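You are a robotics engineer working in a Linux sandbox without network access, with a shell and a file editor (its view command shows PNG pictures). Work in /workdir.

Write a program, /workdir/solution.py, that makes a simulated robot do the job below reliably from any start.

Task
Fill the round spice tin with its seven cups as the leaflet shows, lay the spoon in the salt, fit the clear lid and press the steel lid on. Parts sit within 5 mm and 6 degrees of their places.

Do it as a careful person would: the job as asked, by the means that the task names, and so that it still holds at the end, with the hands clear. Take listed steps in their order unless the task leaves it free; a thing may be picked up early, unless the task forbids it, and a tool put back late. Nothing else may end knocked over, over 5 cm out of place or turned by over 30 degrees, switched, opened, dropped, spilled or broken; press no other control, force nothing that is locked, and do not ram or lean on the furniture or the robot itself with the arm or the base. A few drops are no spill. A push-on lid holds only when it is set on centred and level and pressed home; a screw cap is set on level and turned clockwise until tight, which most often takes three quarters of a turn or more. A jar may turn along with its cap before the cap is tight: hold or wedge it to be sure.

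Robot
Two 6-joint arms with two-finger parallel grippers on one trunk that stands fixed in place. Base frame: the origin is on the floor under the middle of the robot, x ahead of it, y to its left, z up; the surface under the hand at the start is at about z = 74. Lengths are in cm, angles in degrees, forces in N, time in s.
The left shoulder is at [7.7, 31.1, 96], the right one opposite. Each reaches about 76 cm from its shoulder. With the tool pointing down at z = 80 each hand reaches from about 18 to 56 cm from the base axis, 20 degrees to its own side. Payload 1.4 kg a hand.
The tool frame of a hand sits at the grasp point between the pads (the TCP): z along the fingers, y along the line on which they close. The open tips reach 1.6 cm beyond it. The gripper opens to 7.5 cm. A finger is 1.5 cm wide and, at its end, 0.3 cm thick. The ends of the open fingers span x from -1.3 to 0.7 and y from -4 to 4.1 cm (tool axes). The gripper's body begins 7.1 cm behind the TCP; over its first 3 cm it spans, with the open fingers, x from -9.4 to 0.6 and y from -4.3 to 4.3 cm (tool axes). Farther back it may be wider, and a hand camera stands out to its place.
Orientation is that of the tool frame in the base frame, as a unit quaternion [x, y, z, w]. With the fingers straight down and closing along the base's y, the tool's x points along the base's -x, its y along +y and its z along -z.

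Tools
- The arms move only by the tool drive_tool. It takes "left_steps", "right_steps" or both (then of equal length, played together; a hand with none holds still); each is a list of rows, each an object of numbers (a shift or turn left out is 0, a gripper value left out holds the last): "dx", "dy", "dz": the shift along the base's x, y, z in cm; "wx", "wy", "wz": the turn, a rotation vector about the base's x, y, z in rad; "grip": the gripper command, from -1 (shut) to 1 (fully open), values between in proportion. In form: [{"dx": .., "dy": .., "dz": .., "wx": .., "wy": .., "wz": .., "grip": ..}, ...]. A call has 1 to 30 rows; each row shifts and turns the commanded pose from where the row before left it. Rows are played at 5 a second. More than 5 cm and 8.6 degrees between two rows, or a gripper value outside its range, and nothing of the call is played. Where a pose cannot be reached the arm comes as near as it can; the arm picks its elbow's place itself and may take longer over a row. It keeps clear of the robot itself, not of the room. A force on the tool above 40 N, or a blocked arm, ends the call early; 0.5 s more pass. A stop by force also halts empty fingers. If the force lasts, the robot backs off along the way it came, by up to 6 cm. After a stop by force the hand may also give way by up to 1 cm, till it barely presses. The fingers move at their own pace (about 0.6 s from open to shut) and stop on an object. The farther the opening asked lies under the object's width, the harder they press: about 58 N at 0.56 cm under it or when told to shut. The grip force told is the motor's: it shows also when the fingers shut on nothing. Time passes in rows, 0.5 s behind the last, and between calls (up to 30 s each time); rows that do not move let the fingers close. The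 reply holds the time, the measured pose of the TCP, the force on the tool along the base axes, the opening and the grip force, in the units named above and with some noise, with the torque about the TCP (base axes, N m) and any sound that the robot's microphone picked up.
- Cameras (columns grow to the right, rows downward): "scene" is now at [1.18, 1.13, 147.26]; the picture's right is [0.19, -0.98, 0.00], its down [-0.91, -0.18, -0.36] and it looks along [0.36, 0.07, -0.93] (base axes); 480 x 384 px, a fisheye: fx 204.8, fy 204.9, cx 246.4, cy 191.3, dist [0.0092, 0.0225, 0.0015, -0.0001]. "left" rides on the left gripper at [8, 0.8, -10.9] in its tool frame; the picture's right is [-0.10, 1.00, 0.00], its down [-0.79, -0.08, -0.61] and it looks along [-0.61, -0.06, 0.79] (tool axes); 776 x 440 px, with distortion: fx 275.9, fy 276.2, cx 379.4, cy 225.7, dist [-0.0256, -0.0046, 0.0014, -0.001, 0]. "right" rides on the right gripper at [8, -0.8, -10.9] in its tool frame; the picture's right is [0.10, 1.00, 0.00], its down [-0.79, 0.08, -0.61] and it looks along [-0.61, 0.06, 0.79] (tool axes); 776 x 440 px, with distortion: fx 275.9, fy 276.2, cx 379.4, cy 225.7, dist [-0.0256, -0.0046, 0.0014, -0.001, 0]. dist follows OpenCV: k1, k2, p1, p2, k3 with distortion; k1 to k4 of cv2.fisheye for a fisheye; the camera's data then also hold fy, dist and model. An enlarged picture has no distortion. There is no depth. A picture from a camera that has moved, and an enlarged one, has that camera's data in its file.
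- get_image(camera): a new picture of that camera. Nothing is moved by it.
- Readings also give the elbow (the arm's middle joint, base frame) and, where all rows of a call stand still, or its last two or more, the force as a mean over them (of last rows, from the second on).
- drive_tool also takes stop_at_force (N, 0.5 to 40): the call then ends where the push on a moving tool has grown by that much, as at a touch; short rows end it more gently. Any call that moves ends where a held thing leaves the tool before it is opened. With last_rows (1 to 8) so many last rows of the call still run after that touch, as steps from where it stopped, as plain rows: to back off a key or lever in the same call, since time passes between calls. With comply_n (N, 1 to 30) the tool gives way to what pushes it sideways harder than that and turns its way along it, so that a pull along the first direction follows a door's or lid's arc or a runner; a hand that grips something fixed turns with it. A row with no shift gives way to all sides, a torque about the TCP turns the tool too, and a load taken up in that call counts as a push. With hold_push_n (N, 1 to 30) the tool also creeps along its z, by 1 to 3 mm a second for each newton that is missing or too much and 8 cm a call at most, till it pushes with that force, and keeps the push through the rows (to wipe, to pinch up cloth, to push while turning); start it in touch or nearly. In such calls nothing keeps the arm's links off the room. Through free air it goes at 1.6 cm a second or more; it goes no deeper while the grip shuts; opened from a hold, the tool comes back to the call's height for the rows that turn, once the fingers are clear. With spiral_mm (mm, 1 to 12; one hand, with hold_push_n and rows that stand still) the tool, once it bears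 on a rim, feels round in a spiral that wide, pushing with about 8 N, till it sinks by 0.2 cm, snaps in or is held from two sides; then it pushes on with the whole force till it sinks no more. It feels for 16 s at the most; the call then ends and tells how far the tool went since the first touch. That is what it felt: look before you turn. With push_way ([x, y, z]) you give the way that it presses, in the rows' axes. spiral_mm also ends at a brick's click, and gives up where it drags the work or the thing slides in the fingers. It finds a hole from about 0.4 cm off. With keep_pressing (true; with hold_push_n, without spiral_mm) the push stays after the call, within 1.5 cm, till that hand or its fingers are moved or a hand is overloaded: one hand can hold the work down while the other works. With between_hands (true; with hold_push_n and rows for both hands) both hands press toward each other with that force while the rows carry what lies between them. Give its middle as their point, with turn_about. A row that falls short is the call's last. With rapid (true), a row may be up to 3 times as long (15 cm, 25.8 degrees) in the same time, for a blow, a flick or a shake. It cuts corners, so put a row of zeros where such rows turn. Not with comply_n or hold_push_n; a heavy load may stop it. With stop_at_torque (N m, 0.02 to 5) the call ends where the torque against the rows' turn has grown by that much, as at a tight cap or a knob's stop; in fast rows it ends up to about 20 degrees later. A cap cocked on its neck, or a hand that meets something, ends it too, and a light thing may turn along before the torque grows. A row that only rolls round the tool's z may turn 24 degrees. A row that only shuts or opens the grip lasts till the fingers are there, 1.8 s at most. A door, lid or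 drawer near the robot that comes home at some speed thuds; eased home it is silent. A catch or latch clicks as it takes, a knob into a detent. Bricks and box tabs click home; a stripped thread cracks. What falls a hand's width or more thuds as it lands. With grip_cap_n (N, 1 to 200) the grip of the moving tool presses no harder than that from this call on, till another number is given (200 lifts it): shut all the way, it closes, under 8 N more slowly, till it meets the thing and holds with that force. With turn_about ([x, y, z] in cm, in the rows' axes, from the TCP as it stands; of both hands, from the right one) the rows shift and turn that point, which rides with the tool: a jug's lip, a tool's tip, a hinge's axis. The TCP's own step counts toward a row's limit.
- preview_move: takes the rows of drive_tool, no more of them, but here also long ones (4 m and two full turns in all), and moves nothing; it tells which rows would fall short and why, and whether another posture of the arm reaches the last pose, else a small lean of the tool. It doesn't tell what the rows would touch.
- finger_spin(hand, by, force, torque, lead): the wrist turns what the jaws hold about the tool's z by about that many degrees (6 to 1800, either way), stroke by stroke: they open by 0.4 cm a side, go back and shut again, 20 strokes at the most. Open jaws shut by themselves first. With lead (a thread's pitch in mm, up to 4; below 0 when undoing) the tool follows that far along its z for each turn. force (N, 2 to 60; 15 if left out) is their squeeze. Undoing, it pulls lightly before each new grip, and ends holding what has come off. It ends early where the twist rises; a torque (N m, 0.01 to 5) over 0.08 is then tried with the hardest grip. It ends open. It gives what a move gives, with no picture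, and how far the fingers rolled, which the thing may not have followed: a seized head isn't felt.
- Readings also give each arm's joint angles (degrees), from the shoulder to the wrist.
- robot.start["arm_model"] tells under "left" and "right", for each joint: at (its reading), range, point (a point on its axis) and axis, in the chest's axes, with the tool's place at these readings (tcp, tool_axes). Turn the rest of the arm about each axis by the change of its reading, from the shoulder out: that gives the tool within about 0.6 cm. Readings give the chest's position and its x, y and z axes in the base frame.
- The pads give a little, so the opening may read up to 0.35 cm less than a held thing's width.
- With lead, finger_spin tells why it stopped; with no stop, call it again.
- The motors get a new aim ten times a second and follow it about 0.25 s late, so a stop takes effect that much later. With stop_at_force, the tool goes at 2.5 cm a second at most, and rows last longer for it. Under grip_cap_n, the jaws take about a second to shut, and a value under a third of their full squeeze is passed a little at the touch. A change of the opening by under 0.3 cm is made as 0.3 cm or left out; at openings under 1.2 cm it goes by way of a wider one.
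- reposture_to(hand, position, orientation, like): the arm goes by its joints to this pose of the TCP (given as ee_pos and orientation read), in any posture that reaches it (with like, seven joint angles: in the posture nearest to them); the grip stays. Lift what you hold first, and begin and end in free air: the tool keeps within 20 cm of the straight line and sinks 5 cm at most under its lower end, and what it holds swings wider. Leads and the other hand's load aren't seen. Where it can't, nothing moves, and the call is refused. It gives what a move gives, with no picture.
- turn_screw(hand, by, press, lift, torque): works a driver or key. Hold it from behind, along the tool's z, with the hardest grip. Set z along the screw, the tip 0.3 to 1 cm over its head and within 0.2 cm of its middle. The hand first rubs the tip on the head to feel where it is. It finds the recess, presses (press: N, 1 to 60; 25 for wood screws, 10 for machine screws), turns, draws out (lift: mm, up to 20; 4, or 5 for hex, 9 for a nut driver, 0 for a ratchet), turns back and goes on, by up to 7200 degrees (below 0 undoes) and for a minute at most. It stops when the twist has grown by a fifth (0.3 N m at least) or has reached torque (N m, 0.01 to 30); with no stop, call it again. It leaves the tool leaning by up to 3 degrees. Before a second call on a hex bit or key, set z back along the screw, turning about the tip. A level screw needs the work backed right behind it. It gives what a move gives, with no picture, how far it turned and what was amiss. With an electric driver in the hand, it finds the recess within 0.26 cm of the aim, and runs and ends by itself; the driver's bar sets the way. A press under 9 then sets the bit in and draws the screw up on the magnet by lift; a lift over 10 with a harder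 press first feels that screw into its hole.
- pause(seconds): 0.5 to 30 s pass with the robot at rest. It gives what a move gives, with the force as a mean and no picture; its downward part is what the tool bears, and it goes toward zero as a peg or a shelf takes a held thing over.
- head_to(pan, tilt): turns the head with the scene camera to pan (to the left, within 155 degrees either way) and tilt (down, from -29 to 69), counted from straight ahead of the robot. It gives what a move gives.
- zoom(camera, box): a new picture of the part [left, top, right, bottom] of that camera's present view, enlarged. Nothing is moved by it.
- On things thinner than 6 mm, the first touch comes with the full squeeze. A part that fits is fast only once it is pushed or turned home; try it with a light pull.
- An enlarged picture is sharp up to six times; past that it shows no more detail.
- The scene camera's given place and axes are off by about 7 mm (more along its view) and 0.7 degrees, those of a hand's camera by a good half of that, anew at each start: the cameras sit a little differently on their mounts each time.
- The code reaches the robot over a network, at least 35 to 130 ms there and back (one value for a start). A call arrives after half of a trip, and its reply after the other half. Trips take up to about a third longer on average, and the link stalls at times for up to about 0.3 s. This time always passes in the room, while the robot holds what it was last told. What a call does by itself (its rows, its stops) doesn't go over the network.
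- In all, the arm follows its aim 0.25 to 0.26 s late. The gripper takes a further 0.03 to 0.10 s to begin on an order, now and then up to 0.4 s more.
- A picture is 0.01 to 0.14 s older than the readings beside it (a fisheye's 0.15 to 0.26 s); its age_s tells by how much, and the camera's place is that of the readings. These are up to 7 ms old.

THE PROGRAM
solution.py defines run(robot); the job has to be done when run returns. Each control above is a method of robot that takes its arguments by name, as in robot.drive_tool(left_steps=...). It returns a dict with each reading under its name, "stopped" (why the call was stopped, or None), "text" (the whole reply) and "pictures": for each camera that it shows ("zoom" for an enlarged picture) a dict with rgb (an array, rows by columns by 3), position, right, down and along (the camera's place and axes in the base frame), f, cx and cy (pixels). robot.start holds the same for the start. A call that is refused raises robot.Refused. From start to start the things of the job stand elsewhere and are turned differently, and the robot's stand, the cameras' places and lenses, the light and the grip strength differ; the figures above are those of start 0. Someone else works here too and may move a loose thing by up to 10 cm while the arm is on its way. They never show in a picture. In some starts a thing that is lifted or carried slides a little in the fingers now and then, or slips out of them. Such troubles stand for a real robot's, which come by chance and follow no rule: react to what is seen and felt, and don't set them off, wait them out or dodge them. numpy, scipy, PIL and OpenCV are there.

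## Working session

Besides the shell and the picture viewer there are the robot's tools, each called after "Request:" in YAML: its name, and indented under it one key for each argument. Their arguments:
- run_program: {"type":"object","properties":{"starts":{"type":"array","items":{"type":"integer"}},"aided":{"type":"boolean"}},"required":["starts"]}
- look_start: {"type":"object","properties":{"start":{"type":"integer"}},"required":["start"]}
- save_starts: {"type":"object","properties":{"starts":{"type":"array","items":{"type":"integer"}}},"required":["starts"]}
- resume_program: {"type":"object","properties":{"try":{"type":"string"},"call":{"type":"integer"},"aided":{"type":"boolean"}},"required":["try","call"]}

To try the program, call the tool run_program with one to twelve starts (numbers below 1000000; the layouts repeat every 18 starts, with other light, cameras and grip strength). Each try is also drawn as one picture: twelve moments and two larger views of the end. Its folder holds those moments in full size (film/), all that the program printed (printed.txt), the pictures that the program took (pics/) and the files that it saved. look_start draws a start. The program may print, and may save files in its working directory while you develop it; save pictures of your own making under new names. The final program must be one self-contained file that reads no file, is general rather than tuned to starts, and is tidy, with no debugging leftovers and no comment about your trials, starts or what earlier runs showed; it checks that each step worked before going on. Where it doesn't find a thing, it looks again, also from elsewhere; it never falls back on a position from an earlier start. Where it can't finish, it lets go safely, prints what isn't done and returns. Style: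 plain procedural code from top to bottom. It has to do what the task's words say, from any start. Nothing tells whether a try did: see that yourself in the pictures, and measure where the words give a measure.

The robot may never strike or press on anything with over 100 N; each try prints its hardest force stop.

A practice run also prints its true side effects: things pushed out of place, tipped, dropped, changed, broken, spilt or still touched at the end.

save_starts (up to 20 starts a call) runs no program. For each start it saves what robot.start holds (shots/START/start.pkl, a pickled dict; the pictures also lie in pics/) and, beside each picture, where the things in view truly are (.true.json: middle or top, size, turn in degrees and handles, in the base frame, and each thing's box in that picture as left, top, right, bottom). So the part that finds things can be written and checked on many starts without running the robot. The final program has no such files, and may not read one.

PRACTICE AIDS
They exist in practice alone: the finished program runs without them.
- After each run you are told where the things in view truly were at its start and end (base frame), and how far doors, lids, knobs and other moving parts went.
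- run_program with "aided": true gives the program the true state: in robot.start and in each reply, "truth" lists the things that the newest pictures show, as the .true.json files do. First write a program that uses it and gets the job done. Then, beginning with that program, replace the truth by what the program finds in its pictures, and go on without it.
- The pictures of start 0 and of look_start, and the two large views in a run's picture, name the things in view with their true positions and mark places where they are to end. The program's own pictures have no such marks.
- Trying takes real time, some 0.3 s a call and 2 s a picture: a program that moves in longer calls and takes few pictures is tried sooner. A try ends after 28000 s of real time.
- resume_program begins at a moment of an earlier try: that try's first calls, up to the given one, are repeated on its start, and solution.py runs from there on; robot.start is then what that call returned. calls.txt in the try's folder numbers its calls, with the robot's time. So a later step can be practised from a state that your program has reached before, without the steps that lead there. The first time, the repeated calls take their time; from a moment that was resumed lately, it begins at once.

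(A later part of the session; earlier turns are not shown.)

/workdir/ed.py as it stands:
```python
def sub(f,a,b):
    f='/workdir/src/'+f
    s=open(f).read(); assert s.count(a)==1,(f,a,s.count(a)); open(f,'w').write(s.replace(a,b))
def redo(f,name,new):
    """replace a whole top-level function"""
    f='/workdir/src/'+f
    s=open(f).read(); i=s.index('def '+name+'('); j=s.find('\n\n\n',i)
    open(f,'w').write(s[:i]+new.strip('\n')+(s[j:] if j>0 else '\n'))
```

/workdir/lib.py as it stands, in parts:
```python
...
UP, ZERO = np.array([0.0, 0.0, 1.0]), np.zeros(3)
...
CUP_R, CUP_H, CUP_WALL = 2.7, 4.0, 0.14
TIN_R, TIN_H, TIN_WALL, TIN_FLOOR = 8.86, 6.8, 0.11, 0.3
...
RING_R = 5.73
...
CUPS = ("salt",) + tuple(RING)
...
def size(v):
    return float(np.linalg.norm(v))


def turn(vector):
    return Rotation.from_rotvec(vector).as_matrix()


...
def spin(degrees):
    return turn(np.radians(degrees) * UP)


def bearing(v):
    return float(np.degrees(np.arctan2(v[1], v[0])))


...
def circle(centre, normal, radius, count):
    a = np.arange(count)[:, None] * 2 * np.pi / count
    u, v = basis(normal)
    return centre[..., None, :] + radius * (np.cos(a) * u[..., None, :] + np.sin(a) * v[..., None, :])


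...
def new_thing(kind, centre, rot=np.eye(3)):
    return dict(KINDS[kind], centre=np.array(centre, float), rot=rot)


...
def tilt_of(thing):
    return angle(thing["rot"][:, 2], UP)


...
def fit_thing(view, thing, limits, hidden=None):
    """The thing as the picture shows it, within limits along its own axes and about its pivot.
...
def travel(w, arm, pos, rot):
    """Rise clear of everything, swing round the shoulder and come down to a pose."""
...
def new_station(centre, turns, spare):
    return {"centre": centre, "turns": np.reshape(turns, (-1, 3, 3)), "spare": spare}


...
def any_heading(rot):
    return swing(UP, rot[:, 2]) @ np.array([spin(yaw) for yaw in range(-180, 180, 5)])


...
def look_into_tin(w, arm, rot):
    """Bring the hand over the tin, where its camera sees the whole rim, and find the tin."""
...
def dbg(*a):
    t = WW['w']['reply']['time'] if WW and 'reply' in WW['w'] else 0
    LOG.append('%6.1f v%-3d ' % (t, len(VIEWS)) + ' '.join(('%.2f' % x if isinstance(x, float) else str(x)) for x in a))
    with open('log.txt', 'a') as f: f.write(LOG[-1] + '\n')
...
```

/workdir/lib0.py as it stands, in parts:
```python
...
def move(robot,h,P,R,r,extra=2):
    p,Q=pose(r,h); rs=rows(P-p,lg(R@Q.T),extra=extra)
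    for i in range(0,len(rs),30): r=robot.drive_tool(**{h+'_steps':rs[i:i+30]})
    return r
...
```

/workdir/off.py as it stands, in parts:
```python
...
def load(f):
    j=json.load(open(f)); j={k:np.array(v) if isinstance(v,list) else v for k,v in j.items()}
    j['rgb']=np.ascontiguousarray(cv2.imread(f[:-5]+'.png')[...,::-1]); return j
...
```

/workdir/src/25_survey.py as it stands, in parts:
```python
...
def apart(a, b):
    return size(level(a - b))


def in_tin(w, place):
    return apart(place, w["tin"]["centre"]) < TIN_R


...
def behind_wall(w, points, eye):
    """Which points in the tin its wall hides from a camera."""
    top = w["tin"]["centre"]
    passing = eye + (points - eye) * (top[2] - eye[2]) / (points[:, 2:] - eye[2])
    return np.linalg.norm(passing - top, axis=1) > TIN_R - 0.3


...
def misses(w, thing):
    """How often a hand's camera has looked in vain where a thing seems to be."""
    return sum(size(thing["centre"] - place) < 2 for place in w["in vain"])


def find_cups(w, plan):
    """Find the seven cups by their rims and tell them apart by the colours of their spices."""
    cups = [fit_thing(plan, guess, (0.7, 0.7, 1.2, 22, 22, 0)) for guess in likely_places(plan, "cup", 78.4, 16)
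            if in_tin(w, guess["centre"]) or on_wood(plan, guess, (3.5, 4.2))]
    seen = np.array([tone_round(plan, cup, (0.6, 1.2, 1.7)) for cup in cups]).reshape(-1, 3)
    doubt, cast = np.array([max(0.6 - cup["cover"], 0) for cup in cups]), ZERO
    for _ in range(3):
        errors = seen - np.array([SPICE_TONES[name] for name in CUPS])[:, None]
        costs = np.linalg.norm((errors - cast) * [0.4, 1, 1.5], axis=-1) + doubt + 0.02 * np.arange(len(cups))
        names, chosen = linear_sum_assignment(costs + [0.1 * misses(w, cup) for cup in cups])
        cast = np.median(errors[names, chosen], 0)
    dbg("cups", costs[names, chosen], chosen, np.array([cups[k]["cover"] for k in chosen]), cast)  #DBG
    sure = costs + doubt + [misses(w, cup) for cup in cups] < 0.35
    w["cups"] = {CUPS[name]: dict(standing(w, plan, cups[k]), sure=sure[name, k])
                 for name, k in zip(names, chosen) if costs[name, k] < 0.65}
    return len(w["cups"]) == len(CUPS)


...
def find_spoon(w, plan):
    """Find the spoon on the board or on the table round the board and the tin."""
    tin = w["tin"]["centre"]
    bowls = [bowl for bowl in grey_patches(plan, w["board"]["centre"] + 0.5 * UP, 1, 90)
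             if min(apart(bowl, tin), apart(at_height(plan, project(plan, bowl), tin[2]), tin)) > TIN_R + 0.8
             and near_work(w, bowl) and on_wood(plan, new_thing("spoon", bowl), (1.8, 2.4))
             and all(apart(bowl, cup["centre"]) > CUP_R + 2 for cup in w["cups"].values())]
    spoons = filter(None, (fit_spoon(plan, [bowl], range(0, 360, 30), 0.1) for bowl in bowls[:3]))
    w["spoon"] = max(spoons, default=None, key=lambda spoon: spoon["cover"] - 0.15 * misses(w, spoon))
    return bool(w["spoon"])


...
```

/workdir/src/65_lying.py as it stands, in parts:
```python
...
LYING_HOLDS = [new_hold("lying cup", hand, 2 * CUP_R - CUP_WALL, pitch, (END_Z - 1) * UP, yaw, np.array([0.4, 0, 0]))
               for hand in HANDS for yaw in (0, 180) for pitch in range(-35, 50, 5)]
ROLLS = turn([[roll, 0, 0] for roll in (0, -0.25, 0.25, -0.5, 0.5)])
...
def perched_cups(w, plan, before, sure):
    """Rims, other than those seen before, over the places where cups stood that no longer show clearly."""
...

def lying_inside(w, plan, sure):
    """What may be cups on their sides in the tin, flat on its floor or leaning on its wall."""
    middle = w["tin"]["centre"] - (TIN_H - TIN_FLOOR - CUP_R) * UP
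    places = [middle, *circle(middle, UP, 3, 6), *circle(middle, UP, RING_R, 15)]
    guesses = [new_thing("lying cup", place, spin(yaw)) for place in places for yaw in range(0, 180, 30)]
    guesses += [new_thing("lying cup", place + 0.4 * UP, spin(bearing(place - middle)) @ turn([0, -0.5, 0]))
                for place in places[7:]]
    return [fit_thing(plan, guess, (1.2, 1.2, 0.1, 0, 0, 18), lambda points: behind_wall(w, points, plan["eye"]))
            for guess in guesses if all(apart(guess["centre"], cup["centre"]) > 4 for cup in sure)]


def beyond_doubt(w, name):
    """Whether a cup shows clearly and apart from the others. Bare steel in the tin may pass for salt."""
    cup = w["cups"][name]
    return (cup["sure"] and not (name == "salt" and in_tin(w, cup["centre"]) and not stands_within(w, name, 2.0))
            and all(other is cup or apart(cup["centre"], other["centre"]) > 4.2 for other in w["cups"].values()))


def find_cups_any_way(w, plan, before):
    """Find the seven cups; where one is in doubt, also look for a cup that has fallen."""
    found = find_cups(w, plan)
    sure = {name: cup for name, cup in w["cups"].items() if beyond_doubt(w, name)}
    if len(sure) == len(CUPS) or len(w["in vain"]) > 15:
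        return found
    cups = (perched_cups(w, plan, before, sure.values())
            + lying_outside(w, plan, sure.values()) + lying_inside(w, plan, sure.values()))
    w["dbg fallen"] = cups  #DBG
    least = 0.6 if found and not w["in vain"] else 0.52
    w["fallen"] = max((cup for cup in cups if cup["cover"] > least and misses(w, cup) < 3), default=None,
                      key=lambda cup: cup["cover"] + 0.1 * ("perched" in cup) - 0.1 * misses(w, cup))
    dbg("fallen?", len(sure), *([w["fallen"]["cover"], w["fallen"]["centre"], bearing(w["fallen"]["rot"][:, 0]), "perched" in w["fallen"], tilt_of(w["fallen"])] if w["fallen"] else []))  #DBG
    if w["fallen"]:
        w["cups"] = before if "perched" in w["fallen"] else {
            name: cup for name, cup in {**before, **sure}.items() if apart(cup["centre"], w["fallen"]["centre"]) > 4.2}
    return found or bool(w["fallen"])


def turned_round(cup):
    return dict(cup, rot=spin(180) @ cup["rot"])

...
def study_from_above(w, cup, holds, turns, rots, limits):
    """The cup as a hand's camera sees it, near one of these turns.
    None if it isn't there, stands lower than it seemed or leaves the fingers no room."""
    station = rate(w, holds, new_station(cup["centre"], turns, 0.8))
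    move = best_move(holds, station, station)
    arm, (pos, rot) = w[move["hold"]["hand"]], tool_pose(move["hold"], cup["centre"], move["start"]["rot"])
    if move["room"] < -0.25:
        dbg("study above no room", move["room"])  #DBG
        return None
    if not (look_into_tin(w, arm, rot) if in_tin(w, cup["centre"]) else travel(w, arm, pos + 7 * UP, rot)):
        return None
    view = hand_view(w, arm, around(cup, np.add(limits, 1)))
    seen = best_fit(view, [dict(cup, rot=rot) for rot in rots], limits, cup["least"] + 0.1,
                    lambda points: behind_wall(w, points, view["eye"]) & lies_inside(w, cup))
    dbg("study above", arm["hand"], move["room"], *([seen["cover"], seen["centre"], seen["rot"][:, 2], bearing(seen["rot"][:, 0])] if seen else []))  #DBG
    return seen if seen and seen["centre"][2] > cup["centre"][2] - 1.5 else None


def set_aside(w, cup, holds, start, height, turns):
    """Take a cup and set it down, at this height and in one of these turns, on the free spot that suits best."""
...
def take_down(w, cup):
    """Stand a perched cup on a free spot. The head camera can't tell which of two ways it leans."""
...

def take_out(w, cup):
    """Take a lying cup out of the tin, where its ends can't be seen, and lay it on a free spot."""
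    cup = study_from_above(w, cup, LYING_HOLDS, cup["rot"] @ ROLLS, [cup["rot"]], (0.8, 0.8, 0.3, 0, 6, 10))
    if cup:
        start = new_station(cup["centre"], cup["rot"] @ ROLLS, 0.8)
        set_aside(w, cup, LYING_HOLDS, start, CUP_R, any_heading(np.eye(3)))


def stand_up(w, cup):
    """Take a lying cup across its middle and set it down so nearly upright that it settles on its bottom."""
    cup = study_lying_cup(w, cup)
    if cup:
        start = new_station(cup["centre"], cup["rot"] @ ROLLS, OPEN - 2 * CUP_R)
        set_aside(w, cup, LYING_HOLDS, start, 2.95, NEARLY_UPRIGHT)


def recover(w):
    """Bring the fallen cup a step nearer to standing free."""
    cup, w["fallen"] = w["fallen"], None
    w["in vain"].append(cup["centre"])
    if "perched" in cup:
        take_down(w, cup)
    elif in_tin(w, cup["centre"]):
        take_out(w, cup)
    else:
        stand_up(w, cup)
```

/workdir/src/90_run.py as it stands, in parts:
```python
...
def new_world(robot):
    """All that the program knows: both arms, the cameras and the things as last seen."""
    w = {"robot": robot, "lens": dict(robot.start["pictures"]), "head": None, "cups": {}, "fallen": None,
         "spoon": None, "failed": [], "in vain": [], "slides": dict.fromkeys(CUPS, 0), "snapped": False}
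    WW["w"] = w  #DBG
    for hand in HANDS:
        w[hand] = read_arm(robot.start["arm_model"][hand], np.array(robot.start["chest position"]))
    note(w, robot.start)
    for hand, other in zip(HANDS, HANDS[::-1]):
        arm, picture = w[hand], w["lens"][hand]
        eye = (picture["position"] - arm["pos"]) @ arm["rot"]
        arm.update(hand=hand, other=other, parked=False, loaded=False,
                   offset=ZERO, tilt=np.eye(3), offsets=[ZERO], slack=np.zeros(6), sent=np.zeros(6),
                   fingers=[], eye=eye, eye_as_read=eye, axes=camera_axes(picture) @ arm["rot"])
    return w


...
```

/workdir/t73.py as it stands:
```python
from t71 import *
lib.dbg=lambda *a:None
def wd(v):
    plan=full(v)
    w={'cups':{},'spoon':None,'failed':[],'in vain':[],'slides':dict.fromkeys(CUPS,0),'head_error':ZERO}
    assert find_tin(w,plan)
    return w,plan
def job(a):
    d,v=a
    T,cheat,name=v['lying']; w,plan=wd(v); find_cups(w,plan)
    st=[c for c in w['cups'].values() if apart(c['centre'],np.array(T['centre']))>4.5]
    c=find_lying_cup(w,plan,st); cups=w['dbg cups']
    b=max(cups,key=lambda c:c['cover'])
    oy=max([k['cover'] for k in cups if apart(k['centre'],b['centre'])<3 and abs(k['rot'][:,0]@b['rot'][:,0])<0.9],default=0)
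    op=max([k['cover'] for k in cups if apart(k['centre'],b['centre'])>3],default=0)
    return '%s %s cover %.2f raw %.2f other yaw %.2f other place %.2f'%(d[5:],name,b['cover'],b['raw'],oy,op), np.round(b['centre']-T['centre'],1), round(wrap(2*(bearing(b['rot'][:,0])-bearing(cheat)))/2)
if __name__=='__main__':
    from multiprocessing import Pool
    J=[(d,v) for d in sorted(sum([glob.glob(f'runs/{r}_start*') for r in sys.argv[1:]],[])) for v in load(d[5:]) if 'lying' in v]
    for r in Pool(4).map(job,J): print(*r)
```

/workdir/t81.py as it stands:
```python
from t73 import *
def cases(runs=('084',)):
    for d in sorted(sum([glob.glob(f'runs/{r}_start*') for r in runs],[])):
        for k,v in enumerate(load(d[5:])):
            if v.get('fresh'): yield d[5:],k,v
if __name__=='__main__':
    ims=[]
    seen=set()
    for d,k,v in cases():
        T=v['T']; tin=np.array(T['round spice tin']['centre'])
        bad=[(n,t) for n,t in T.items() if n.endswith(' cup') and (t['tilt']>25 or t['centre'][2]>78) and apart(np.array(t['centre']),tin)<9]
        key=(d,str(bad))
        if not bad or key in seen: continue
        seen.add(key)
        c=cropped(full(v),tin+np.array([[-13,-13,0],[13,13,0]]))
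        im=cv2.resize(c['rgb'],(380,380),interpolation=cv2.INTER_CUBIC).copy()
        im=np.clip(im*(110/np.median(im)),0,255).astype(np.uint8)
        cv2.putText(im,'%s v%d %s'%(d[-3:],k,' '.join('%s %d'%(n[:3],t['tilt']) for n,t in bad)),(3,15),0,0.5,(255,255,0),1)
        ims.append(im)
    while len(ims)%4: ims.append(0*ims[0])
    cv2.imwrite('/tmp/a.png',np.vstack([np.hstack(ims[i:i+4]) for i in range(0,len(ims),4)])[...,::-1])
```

```bash
cd /workdir && python3 - <<'EOF'
from ed import *
redo('65_lying.py','lying_inside','''def lying_inside(w, plan, sure):
    """What may be cups on their sides in the tin, flat on its floor or leaning on its wall."""
    middle = w["tin"]["centre"] - (TIN_H - TIN_FLOOR - CUP_R) * UP
    places = [middle, *circle(middle, UP, 3, 6), *circle(middle, UP, RING_R, 15)]
    guesses = [new_thing("lying cup", place, spin(yaw)) for place in places for yaw in range(0, 180, 30)]
    guesses += [new_thing("lying cup", place + 0.4 * UP, spin(bearing(place - middle)) @ turn([0, -0.5, 0]))
                for place in places[7:]]
    return [fit_thing(plan, guess, (1.2, 1.2, 0.1, 0, 0, 18), lambda points: behind_wall(w, points, plan["eye"]))
            for guess in guesses if all(apart(guess["centre"], cup["centre"]) > 4 for cup in sure)]


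def leaning_outside(w, plan, sure):
    """What may be cups that lean on the outside of the tin."""
    middle = w["tin"]["centre"] - (TIN_H - 3.1) * UP
    guesses = [new_thing("lying cup", place, spin(bearing(middle - place)) @ turn([0, -0.7, 0]))
               for place in circle(middle, UP, TIN_R + 3, 30)]
    return [fit_thing(plan, guess, (0.5, 1.3, 0.5, 0, 10, 12))
            for guess in guesses if all(apart(guess["centre"], cup["centre"]) > 4 for cup in sure)]
''')
redo('65_lying.py','find_cups_any_way','''def find_cups_any_way(w, plan, before):
    """Find the seven cups; where one is in doubt, also look for a cup that has fallen."""
    def promise(cup):
        return cup["cover"] + 0.1 * ("perched" in cup) - 0.1 * misses(cup, w["tried"])

    found = find_cups(w, plan)
    sure = {name: cup for name, cup in w["cups"].items() if beyond_doubt(w, name)}
    if len(sure) == len(CUPS) or len(w["tried"]) > 15:
        return found
    cups = perched_cups(w, plan, before, sure.values())
    for search in (lying_outside, lying_inside, leaning_outside):
        cups += search(w, plan, sure.values())
    w["dbg fallen"] = cups  #DBG
    w["fallen"] = max((cup for cup in cups if cup["cover"] > 0.58 and misses(cup, w["tried"]) < 3),
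                      default=None, key=promise)
    dbg("fallen?", len(sure), *([w["fallen"]["cover"], w["fallen"]["centre"], bearing(w["fallen"]["rot"][:, 0]), "perched" in w["fallen"], tilt_of(w["fallen"])] if w["fallen"] else []))  #DBG
    if w["fallen"]:
        w["cups"] = before if "perched" in w["fallen"] else {
            name: cup for name, cup in {**before, **sure}.items() if apart(cup["centre"], w["fallen"]["centre"]) > 4.2}
    return found or bool(w["fallen"])
''')
redo('65_lying.py','take_out','''def lay_aside(w, cup):
    """Take a cup that lies in the tin or leans on it, where its ends can't be seen, and lay it on a free spot."""
    turns = np.r_[ROLLS, spin(180) @ ROLLS]
    cup = study_from_above(w, cup, LYING_HOLDS, cup["rot"] @ turns, [cup["rot"]], (0.8, 0.8, 0.4, 0, 8, 10))
    if cup:
        start = new_station(cup["centre"], cup["rot"] @ turns, 0.8)
        set_aside(w, cup, LYING_HOLDS, start, CUP_R, any_heading(np.eye(3)))
''')
redo('65_lying.py','recover','''def recover(w):
    """Bring the fallen cup a step nearer to standing free."""
    cup, w["fallen"] = w["fallen"], None
    w["tried"].append(cup["centre"])
    if "perched" in cup:
        take_down(w, cup)
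    elif in_tin(w, cup["centre"]) or tilt_of(cup) > 20:
        lay_aside(w, cup)
    else:
        stand_up(w, cup)
''')
redo('25_survey.py','misses','''def misses(thing, places):
    """How many of these places, where a hand has looked or tried in vain, are where a thing seems to be."""
    return sum(size(thing["centre"] - place) < 2 for place in places)
''')
s=open('src/25_survey.py').read()
s=s.replace('misses(w, cup)','misses(cup, w["in vain"])').replace('misses(w, spoon)','misses(spoon, w["in vain"])')
open('src/25_survey.py','w').write(s)
sub('90_run.py','"failed": [], "in vain": [],','"failed": [], "in vain": [], "tried": [],')
sub('65_lying.py','if move["room"] < -0.25:','if move["room"] < -0.4:')
sub('65_lying.py','''    if not (look_into_tin(w, arm, rot) if in_tin(w, cup["centre"]) else travel(w, arm, pos + 7 * UP, rot)):
        return None
''','''    by_tin = apart(cup["centre"], w["tin"]["centre"]) < TIN_R + 4
    if not (look_into_tin(w, arm, rot) if by_tin else travel(w, arm, pos + 7 * UP, rot)):
        return None
''')
sub('65_lying.py','''    if move["room"] < -0.4:
        dbg("study above no room", move["room"])  #DBG
        return None
''','''    if move["room"] < -0.4:
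        dbg("study above no room", move["room"])  #DBG
        return None
''')
EOF
grep -n "misses(" src/* | cut -c1-190; sed -i "s/'in vain':\[\]/'in vain':[],'tried':[]/" t73.py; python3 build.py --lib; cat > t85.py <<'EOF'
from t81 import *
for d in ('085_start90008','086_start90002','086_start90007','086_start90005'):
  last=None
  for k,v in enumerate(load(d)):
    if 'T' not in v or v['rgb'].shape[1]<1500: continue
    T=v['T']; tin=np.array(T['round spice tin']['centre'])
    bad=[(n[:3],t['tilt'],np.round(np.array(t['centre'])-tin,1)) for n,t in T.items() if n.endswith(' cup') and 25<t['tilt']<70]
    if not (bad and str(bad)!=last or k==0): continue
    last=str(bad)
    w,plan=wd(v); find_cups(w,plan); sure=[c for n,c in w['cups'].items() if beyond_doubt(w,n)]
    F=sorted(leaning_outside(w,plan,sure),key=lambda f:-f['cover'])
    print(d,k,bad,len(sure),[(round(f['cover'],2),np.round(f['centre']-w['tin']['centre']+3.4*UP,1).tolist(),round(90-tilt_of(f))) for f in F[:3]])
EOF
OMP_NUM_THREADS=1 python3 t85.py
```

```text
src/25_survey.py:169:def misses(thing, places):
src/25_survey.py:183:        names, chosen = linear_sum_assignment(costs + [0.1 * misses(cup, w["in vain"]) for cup in cups])
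src/25_survey.py:186:    sure = costs + doubt + [misses(cup, w["in vain"]) for cup in cups] < 0.35
src/25_survey.py:222:    w["spoon"] = max(spoons, default=None, key=lambda spoon: spoon["cover"] - 0.15 * misses(spoon, w["in vain"]))
src/65_lying.py:68:        return cup["cover"] + 0.1 * ("perched" in cup) - 0.1 * misses(cup, w["tried"])
src/65_lying.py:78:    w["fallen"] = max((cup for cup in cups if cup["cover"] > 0.58 and misses(cup, w["tried"]) < 3),
src/70_spoon.py:123:        outside = w["spoon"]["cover"] - 0.15 * misses(w, w["spoon"]) if find_spoon(w, plan) else 0
085_start90008 0 [] 7 [(0.5, [-11.9, 3.5, -0.3], 63), (0.45, [-11.8, 3.1, -0.3], 63), (0.38, [-11.9, 1.2, -0.5], 63)]
085_start90008 54 [('sal', 43, array([-11.6,   2.4,  -0.4]))] 7 [(0.38, [-8.6, 7.4, -0.1], 58), (0.37, [-9.0, -8.6, -0.4], 43), (0.36, [-8.9, 7.2, 0.0], 57)]
086_start90002 0 [] 7 [(0.51, [-12.8, 1.4, -0.2], 60), (0.48, [-12.3, 2.4, -0.5], 61), (0.41, [-11.7, 4.1, -0.6], 62)]
086_start90002 7 [('sal', 55, array([-3.7, 11.2, -0.3]))] 6 [(0.54, [-4.2, 11.2, -0.6], 50), (0.51, [-12.5, 2.3, -0.2], 57), (0.48, [-4.6, 11.1, -0.1], 49)]
086_start90002 9 [('sal', 56, array([-3.4, 11.3, -0.3]))] 6 [(0.55, [-3.7, 11.4, -0.8], 50), (0.47, [-12.4, 2.3, -0.4], 61), (0.47, [-12.7, 1.5, -0.3], 58)]
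086_start90007 0 [] 7 [(0.48, [-9.6, 8.4, -0.4], 62), (0.46, [-12.1, 3.3, -0.5], 61), (0.39, [-10.3, 7.1, -0.6], 57)]
086_start90007 139 [('cum', 60, array([-3.5, 11.2, -0.3]))] 6 [(0.62, [-3.9, 11.5, -0.2], 41), (0.47, [-12.2, 3.3, -0.4], 61), (0.44, [-4.6, 11.3, 0.1], 45)]
086_start90005 0 [] 7 [(0.5, [-10.5, 6.2, -0.7], 62), (0.49, [-12.3, 3.0, -0.3], 58), (0.46, [-12.6, 0.9, -0.4], 61)]
```

```bash
cd /workdir && ls src && wc -l src/* && cat src/65_lying.py
```

```text
05_dbg.txt
10_base.py
20_vision.py
22_things.py
24_motion.py
25_survey.py
30_hand.py
40_plan.py
50_handle.py
60_cups.py
65_lying.py
70_spoon.py
80_lids.py
90_run.py
    35 src/05_dbg.txt
   179 src/10_base.py
   197 src/20_vision.py
    99 src/22_things.py
   194 src/24_motion.py
   258 src/25_survey.py
   120 src/30_hand.py
   132 src/40_plan.py
   200 src/50_handle.py
   103 src/60_cups.py
   183 src/65_lying.py
   150 src/70_spoon.py
   135 src/80_lids.py
    55 src/90_run.py
  2040 total


# ---------------------------------------------------------------- a cup that has fallen
# It may be perched on other cups or lie on its side. A lying cup's centre is its very middle,
# and its x axis points out of its opening.

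LYING_HOLDS = [new_hold("lying cup", hand, 2 * CUP_R - CUP_WALL, pitch, (END_Z - 1) * UP, yaw, np.array([0.4, 0, 0]))
               for hand in HANDS for yaw in (0, 180) for pitch in range(-35, 50, 5)]
ROLLS = turn([[roll, 0, 0] for roll in (0, -0.25, 0.25, -0.5, 0.5)])
NEARLY_UPRIGHT = np.array([spin(yaw) @ turn([0, -1.13, 0]) for yaw in range(-180, 180, 10)])


def perched_cups(w, plan, before, sure):
    """Rims, other than those seen before, over the places where cups stood that no longer show clearly."""
    places = [cup["centre"] + 0.9 * CUP_H * UP for cup in before.values()
              if all(apart(cup["centre"], other["centre"]) > 1.5 for other in sure)]
    rims = [fit_thing(plan, new_thing("cup", top), (1.3, 1.3, 0.1, 32, 32, 0))
            for place in places for top in (place, *circle(place, UP, 2.2, 6))]
    return [dict(rim, perched=True) for rim in rims if all(
        apart(slid_to(plan, rim, cup["centre"][2])["centre"], cup["centre"]) > 1 for cup in before.values())]


def lying_outside(w, plan, sure):
    """What may be cups on their sides on the table or the board, by their outlines and their grey."""
    tops = [top for top in grey_patches(plan, w["board"]["centre"] + 4.2 * UP, 2.2, 40)
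            if near_work(w, top) and not in_tin(w, top) and on_wood(plan, new_thing("cup", top), (4.5, 5.5))
            and all(apart(top, cup["centre"]) > CUP_R + 1.5 for cup in sure)]
    cups = [fit_thing(plan, new_thing("lying cup", top - 1.8 * UP, spin(yaw)), (1.2, 1.2, 0.2, 0, 0, 18))
            for top in tops[:2] for yaw in range(0, 180, 30)]
    side = np.array([[[x, y, CUP_R - 0.3] for y in (-1, 0, 1) for x in np.linspace(-1.6, 1.6, 5)]])
    for cup in cups:
        grey = sample(plan["tones"], project(plan, cup["centre"] + side @ cup["rot"].T))[..., 1]
        greyer = np.clip((grey - tone_round(plan, cup, (5, 6))[1]) / 0.3, 0, 1).mean()
        cup["cover"] = 0.7 * cup["cover"] + 0.3 * greyer
    return [slid_to(plan, cup, ground_at(w, cup["centre"]) + CUP_R) for cup in cups]


def lying_inside(w, plan, sure):
    """What may be cups on their sides in the tin, flat on its floor or leaning on its wall."""
    middle = w["tin"]["centre"] - (TIN_H - TIN_FLOOR - CUP_R) * UP
    places = [middle, *circle(middle, UP, 3, 6), *circle(middle, UP, RING_R, 15)]
    guesses = [new_thing("lying cup", place, spin(yaw)) for place in places for yaw in range(0, 180, 30)]
    guesses += [new_thing("lying cup", place + 0.4 * UP, spin(bearing(place - middle)) @ turn([0, -0.5, 0]))
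                for place in places[7:]]
    return [fit_thing(plan, guess, (1.2, 1.2, 0.1, 0, 0, 18), lambda points: behind_wall(w, points, plan["eye"]))
            for guess in guesses if all(apart(guess["centre"], cup["centre"]) > 4 for cup in sure)]


def leaning_outside(w, plan, sure):
    """What may be cups that lean on the outside of the tin."""
    middle = w["tin"]["centre"] - (TIN_H - 3.1) * UP
    guesses = [new_thing("lying cup", place, spin(bearing(middle - place)) @ turn([0, -0.7, 0]))
               for place in circle(middle, UP, TIN_R + 3, 30)]
    return [fit_thing(plan, guess, (0.5, 1.3, 0.5, 0, 10, 12))
            for guess in guesses if all(apart(guess["centre"], cup["centre"]) > 4 for cup in sure)]


def beyond_doubt(w, name):
    """Whether a cup shows clearly and apart from the others. Bare steel in the tin may pass for salt."""
    cup = w["cups"][name]
    return (cup["sure"] and not (name == "salt" and in_tin(w, cup["centre"]) and not stands_within(w, name, 2.0))
            and all(other is cup or apart(cup["centre"], other["centre"]) > 4.2 for other in w["cups"].values()))


def find_cups_any_way(w, plan, before):
    """Find the seven cups; where one is in doubt, also look for a cup that has fallen."""
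    def promise(cup):
        return cup["cover"] + 0.1 * ("perched" in cup) - 0.1 * misses(cup, w["tried"])

    found = find_cups(w, plan)
    sure = {name: cup for name, cup in w["cups"].items() if beyond_doubt(w, name)}
    if len(sure) == len(CUPS) or len(w["tried"]) > 15:
        return found
    cups = perched_cups(w, plan, before, sure.values())
    for search in (lying_outside, lying_inside, leaning_outside):
        cups += search(w, plan, sure.values())
    w["dbg fallen"] = cups  #DBG
    w["fallen"] = max((cup for cup in cups if cup["cover"] > 0.58 and misses(cup, w["tried"]) < 3),
                      default=None, key=promise)
    dbg("fallen?", len(sure), *([w["fallen"]["cover"], w["fallen"]["centre"], bearing(w["fallen"]["rot"][:, 0]), "perched" in w["fallen"], tilt_of(w["fallen"])] if w["fallen"] else []))  #DBG
    if w["fallen"]:
        w["cups"] = before if "perched" in w["fallen"] else {
            name: cup for name, cup in {**before, **sure}.items() if apart(cup["centre"], w["fallen"]["centre"]) > 4.2}
    return found or bool(w["fallen"])


def turned_round(cup):
    return dict(cup, rot=spin(180) @ cup["rot"])


def study_lying_cup(w, cup):
    """The cup headed the right way, which a hand's camera tells by the rim on one end.
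    None if that camera doesn't find it, or finds it standing after all."""
    looks = [hold for hold in LYING_HOLDS if 0.1 < -hold["rot"][2, 0] < 0.55 and hold["rot"][1, 1] < 0]
    ways = [(rate(w, looks, new_station(way["centre"] + 5 * UP, way["rot"] @ ROLLS, 2)), way)
            for way in (cup, turned_round(cup))]
    station, cup = max(ways, key=lambda way: way[0]["room"].max())
    move, limits = best_move(looks, station, station), (3.5, 3.5, 2.5, 0, 5, 9)
    arm = w[move["hold"]["hand"]]
    if not travel(w, arm, *tool_pose(move["hold"], station["centre"], move["start"]["rot"])):
        return None
    view = hand_view(w, arm, around(cup, limits))
    seen, upright = (fit_thing(view, dict(cup, rot=cup["rot"] @ rot), limits) for rot in (np.eye(3), ON_SIDE.T))
    dbg("study", arm["hand"], move["room"], seen["cover"], upright["cover"])  #DBG
    if seen["cover"] < max(upright["cover"], 0.57):
        return None
    correct(arm, seen, cup)
    end = new_thing("cup", cup["centre"] + CUP_H / 2 * cup["rot"][:, 0], cup["rot"] @ ON_SIDE)
    rim = fit_thing(hand_view(w, arm, around(end, (1, 1, 1, 0, 0, 0))), end, (0.7, 0.7, 0.7, 5, 5, 0))
    VIEWS[-1]["end"], VIEWS[-1]["open"] = (end["centre"], end["rot"]), cup["rot"][:, 0] @ w.get("cheat", ZERO)  #DBG
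    dbg("END VIEW", VIEWS[-1]["open"], rim["cover"])  #DBG
    return cup if rim["cover"] > 0.7 else turned_round(cup)


def study_from_above(w, cup, holds, turns, rots, limits):
    """The cup as a hand's camera sees it, near one of these turns.
    None if it isn't there, stands lower than it seemed or leaves the fingers no room."""
    station = rate(w, holds, new_station(cup["centre"], turns, 0.8))
    move = best_move(holds, station, station)
    arm, (pos, rot) = w[move["hold"]["hand"]], tool_pose(move["hold"], cup["centre"], move["start"]["rot"])
    if move["room"] < -0.4:
        dbg("study above no room", move["room"])  #DBG
        return None
    by_tin = apart(cup["centre"], w["tin"]["centre"]) < TIN_R + 4
    if not (look_into_tin(w, arm, rot) if by_tin else travel(w, arm, pos + 7 * UP, rot)):
        return None
    view = hand_view(w, arm, around(cup, np.add(limits, 1)))
    seen = best_fit(view, [dict(cup, rot=rot) for rot in rots], limits, cup["least"] + 0.1,
                    lambda points: behind_wall(w, points, view["eye"]) & lies_inside(w, cup))
    dbg("study above", arm["hand"], move["room"], *([seen["cover"], seen["centre"], seen["rot"][:, 2], bearing(seen["rot"][:, 0])] if seen else []))  #DBG
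    return seen if seen and seen["centre"][2] > cup["centre"][2] - 1.5 else None


def set_aside(w, cup, holds, start, height, turns):
    """Take a cup and set it down, at this height and in one of these turns, on the free spot that suits best."""
    start = rate(w, holds, start)
    stops = [rate(w, holds, dict(stop, turns=turns)) for stop in free_stops(w, CUP_R + 1, height, 2) or [start]]
    move = max((best_move(holds, start, stop) for stop in stops),
               key=lambda move: move["room"] - apart(move["end"]["centre"], cup["centre"]) / 100)
    show_move(w, w.get("now"), move)  #DBG
    if take(w, move, cup, 20):
        deliver(w, move, stops, set_on_ground)
    else:
        let_go(w, w[move["hold"]["hand"]], start)


def take_down(w, cup):
    """Stand a perched cup on a free spot. The head camera can't tell which of two ways it leans."""
    normal, sight = cup["rot"][:, 2], unit(w["lens"]["scene"]["position"] - cup["centre"])
    rots = [swing(UP, way) for way in (normal, 2 * (normal @ sight) * sight - normal) if way[2] > 0.5]
    seen = study_from_above(w, cup, CUP_HOLDS, any_heading(np.eye(3)), rots, (2.5, 2.5, 2.5, 15, 15, 0))
    if seen:
        start = new_station(cup["centre"], any_heading(seen["rot"]), 1.4)
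        set_aside(w, dict(cup, rot=seen["rot"]), CUP_HOLDS, start, CUP_H, any_heading(np.eye(3)))


def lay_aside(w, cup):
    """Take a cup that lies in the tin or leans on it, where its ends can't be seen, and lay it on a free spot."""
    turns = np.r_[ROLLS, spin(180) @ ROLLS]
    cup = study_from_above(w, cup, LYING_HOLDS, cup["rot"] @ turns, [cup["rot"]], (0.8, 0.8, 0.4, 0, 8, 10))
    if cup:
        start = new_station(cup["centre"], cup["rot"] @ turns, 0.8)
        set_aside(w, cup, LYING_HOLDS, start, CUP_R, any_heading(np.eye(3)))


def stand_up(w, cup):
    """Take a lying cup across its middle and set it down so nearly upright that it settles on its bottom."""
    cup = study_lying_cup(w, cup)
    if cup:
        start = new_station(cup["centre"], cup["rot"] @ ROLLS, OPEN - 2 * CUP_R)
        set_aside(w, cup, LYING_HOLDS, start, 2.95, NEARLY_UPRIGHT)


def recover(w):
    """Bring the fallen cup a step nearer to standing free."""
    cup, w["fallen"] = w["fallen"], None
    w["tried"].append(cup["centre"])
    if "perched" in cup:
        take_down(w, cup)
    elif in_tin(w, cup["centre"]) or tilt_of(cup) > 20:
        lay_aside(w, cup)
    else:
        stand_up(w, cup)
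```

```bash
cd /workdir && cat src/70_spoon.py && grep -n "misses(" src/*.py
```

```text
# ---------------------------------------------------------------- the spoon

SPOON_MIDDLE = np.array([(HANDLE_END - BOWL_R) / 2, 0, 0])
# With the bowl behind the fingers a picture can't tell the spoon's distance, so its depth in them is kept.
BOWL_HIDDEN = {"slides": np.array([0.6, 0.15, 0.04, 0, 7, 0])}
BY_ENDS, BY_BOWL = {"slides": np.array([0.2, 0.6, 0.5, 20, 3, 9])}, {"slides": np.array([0.6, 0.5, 0.6, 10, 12, 9])}
SPOON_HOLDS = [new_hold("spoon", hand, 2 * HANDLE_HALF, pitch, np.array([0, 0, END_Z - depth]), yaw,
                        np.array([2.2, 0, 0]), odd=(0.5 - depth) * 1.2 + yaw / 2000) | sight
               for hand in HANDS for yaw, sight in ((0, {}), (180, BOWL_HIDDEN))
               for pitch in range(-10, 50, 5) for depth in (0.5, 0.3)]
END_HOLDS = [new_hold("spoon", hand, BOWL_R + HANDLE_END, pitch, np.array([x, 0, END_Z - 0.5]), yaw, SPOON_MIDDLE)
             | BY_ENDS for hand in HANDS for yaw in (-90, 90) for pitch in range(-50, 60, 5) for x in (-0.1, 0.3)]
BOWL_HOLDS = [new_hold("spoon", hand, 2 * BOWL_R, pitch, np.array([0, 0, END_Z - 0.6]), yaw, odd=0.35) | BY_BOWL
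              for hand in HANDS for yaw in (-150, -30, 0, 30, 150, 180) for pitch in range(-40, 50, 10)]


def spoon_place(w):
    """The station where the spoon lies in the middle of the salt."""
    place = w["cups"]["salt"]["centre"] - SALT_DEPTH * UP + SPOON_H * UP - spin(SPOON_BEARING) @ SPOON_MIDDLE
    return dict(new_station(place, spin(SPOON_BEARING), 0.7), place=place)


def come_to_rest(w, spoon):
    """The spoon, slid along the head camera's line of sight to where it rests on the table or the board.
    Away from the board's edge it lies flat."""
    eye, on_board = w["lens"]["scene"]["position"] - w["head_error"], beyond_board(w, outline_of(spoon)[:, 0]) < 0
    if tilt_of(spoon) < 16 and on_board.all() == on_board.any():
        spoon = dict(spoon, rot=spin(bearing(spoon["rot"][:, 0])))
    for z in np.arange(TABLE_Z, TABLE_Z + 4, 0.05):
        centre = eye + (spoon["centre"] - eye) * (z - eye[2]) / (spoon["centre"][2] - eye[2])
        points = outline_of(dict(spoon, centre=centre))[:, 0]
        if (points[:, 2] > TABLE_Z + BOARD_H * (beyond_board(w, points) < -0.3) - 0.1).all():
            break
    return dict(spoon, centre=centre)


def spoon_viewpoints(w, spoon):
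    """Up to four (arm, position, turn) from which a hand's camera sees the spoon, each from another side.
    Those that are close and look along the handle come first."""
    looks, offs = [hold for hold in SPOON_HOLDS[::2] if 14 < angle(hold["rot"][2], -UP) < 41], np.arange(-80, 81, 20)
    turns, chosen = [spin(bearing(spoon["rot"][:, 0]) + off) for off in offs], []
    for height in (5.5, 8, 11):
        station = new_station(spoon["centre"] + height * UP, turns, 6)
        rooms = rate(w, looks, station)["rooms"]
        scores = np.minimum(rooms, 0.3) - np.abs(offs) / 150 - [[abs(look["rot"][0, 2] + 0.5) / 2] for look in looks]
        for k, j in zip(*np.unravel_index(np.argsort(-scores, axis=None), scores.shape)):
            pos, rot = tool_pose(looks[k], station["centre"], turns[j])
            if rooms[k, j] > 0 and all(angle(rot[:, 1], other[:, 1]) > 35 for _, _, other in chosen):
                chosen.append((w[looks[k]["hand"]], pos, rot))
    return chosen[:4]


def study_spoon(w, spoon):
    """The spoon with its tilt, which only a hand's camera can tell; None if that doesn't find it."""
    yaw = bearing(spoon["rot"][:, 0])
    for arm, pos, rot in spoon_viewpoints(w, spoon):
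        dbg("study", arm["hand"], wrap(yaw_of(rot) - yaw), angle(rot[:, 2], -UP))  #DBG
        park(w, w[arm["other"]])
        if not travel(w, arm, pos, rot):
            park(w, arm)
            continue
        if len(arm["fingers"]) < 4:
            sight_fingers(w, arm)
        view = hand_view(w, arm, around(spoon, (3, 3, 2, 0, 0, 0)))
        bowls = [bowl for bowl in grey_patches(view, spoon["centre"], 1, 8) if apart(bowl, spoon["centre"]) < 4]
        seen = fit_spoon(view, bowls[:2], (yaw - 12, yaw + 12), 1.8)
        if seen:
            spoon = come_to_rest(w, dict(seen, centre=spoon["centre"]))
            correct(arm, dict(seen, rot=spoon["rot"]), spoon)
            dbg("spoon", spoon["centre"] + spoon["rot"] @ (SPOON_MIDDLE - 0.45 * UP), "yaw", bearing(spoon["rot"][:, 0]), "pitch/roll", np.degrees(np.arcsin(spoon["rot"][2, :2])))  #DBG
            return spoon
    w["in vain"].append(spoon["centre"])
    return None


def move_spoon(w):
    """Take the spoon to the salt, or first lay it where another grip can take it there."""
    spoon, w["spoon"] = w["spoon"], None
    inside = in_tin(w, spoon["centre"])
    spoon = spoon if inside else study_spoon(w, spoon)
    if not spoon:
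        return
    stops = free_stops(w, HANDLE_END, SPOON_H, 1.6)
    start = dict(new_station(spoon["centre"], spoon["rot"], 0.9 if inside else 1.8), by_touch=not inside)
    awkward = bool(w["failed"]) or tilt_of(spoon) > 20 or rate(w, SPOON_HOLDS, start)["room"].max() < 0.15
    move = plan_move(w, SPOON_HOLDS + (END_HOLDS + BOWL_HOLDS) * int(awkward), start, spoon_place(w), stops)
    show_move(w, "little spice spoon", move)  #DBG
    if take(w, move, spoon, 15):
        deliver(w, move, stops, set_in_tin, ((4.8, 0.15), (2.4, 0.1)), -0.35 * heading(SPOON_BEARING))
    else:
        let_go(w, w[move["hold"]["hand"]], start)


def spoon_in_cup(plan, cup):
    """The spoon that best fits a cup's picture, lying in it or caught on the rim by either end.
    It must have room there, and its flat handle must show evenly bright, which a shadow doesn't."""
    flat, spoons = cup["centre"] + (SPOON_H - SALT_DEPTH) * UP, []
    handle = np.array([[[x, y, 0] for x in np.linspace(1.3, 3.1, 10) for y in (-0.2, 0, 0.2)]])
    for pitch, lift, out in ((0, 0, 0), (-0.5, 0.2, 0.5), (0.45, 1.5, -0.9)):
        for yaw in range(0, 360, 30):
            bowl, rot = flat + lift * UP - (SPOON_MIDDLE[0] - out) * heading(yaw), spin(yaw) @ turn([0, pitch, 0])
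            spoon = fit_thing(plan, new_thing("spoon", bowl, rot), (0.6, 0.7, 0.1, 5, 6, 18))
            x, y, z = (outline_of(spoon)[:, 0] - cup["centre"]).T
            uneven = sample(plan["tones"], project(plan, spoon["centre"] + handle @ spoon["rot"].T))[..., 0].std()
            if (np.hypot(x, y)[z < -0.5] < CUP_R - CUP_WALL).all():
                spoons.append(dict(spoon, cover=spoon["cover"] - uneven - abs(pitch) / 15))
    return max(spoons, default=None, key=lambda spoon: spoon["cover"])


def find_spoon_again(w, plan):
    """Find the spoon at its place; else in the salt cup or outside the tin, whichever shows more clearly."""
    if not find_cups(w, plan):
        return False
    place, salt = spoon_place(w), w["cups"]["salt"]
    flat = fit_thing(plan, new_thing("spoon", place["place"], place["turns"][0]), (0.6, 0.6, 0.1, 0, 0, 14))
    w["spoon"] = flat
    dbg("flat?", w["spoon"]["cover"], w["spoon"]["centre"] - place["place"], bearing(w["spoon"]["rot"][:, 0]))  #DBG
    if flat["cover"] < 0.6 or not lies_right(flat, salt):
        inside = spoon_in_cup(plan, salt)
        dbg("in salt?", *([inside["cover"], inside["centre"] - place["place"], bearing(inside["rot"][:, 0]), tilt_of(inside)] if inside else []))  #DBG
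        outside = w["spoon"]["cover"] - 0.15 * misses(w, w["spoon"]) if find_spoon(w, plan) else 0
        if inside and inside["cover"] > max(outside - 0.1, 0.52):
            w["spoon"] = flat if flat["cover"] > max(inside["cover"] - 0.05, 0.6) else inside
    return bool(w["spoon"])


def lies_right(spoon, under):
    """Whether the spoon lies level, turned as the leaflet shows, and centred on the thing under it."""
    middle = spoon["centre"] + spoon["rot"] @ SPOON_MIDDLE
    return (apart(middle, under["centre"]) < 0.4 and tilt_of(spoon) < 12
            and abs(wrap(bearing(spoon["rot"][:, 0]) - SPOON_BEARING)) < 5)


def lay_spoon(w):
    """Lay the spoon in the salt, looking after each move, and slide back any cup that this has pushed."""
    for moves_left in range(15, -1, -1):
        if not survey(w, find_spoon_again):
            break
        astray = first_astray(w)
        if not astray and lies_right(w["spoon"], w["tin"]):
            return True
        if not moves_left:
            break
        if astray and lies_right(w["spoon"], w["cups"]["salt"]):
            slide_cup(w, astray)
        else:
            move_spoon(w)
    return False
src/25_survey.py:169:def misses(thing, places):
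src/25_survey.py:183:        names, chosen = linear_sum_assignment(costs + [0.1 * misses(cup, w["in vain"]) for cup in cups])
src/25_survey.py:186:    sure = costs + doubt + [misses(cup, w["in vain"]) for cup in cups] < 0.35
src/25_survey.py:222:    w["spoon"] = max(spoons, default=None, key=lambda spoon: spoon["cover"] - 0.15 * misses(spoon, w["in vain"]))
src/65_lying.py:68:        return cup["cover"] + 0.1 * ("perched" in cup) - 0.1 * misses(cup, w["tried"])
src/65_lying.py:78:    w["fallen"] = max((cup for cup in cups if cup["cover"] > 0.58 and misses(cup, w["tried"]) < 3),
src/70_spoon.py:123:        outside = w["spoon"]["cover"] - 0.15 * misses(w, w["spoon"]) if find_spoon(w, plan) else 0
```

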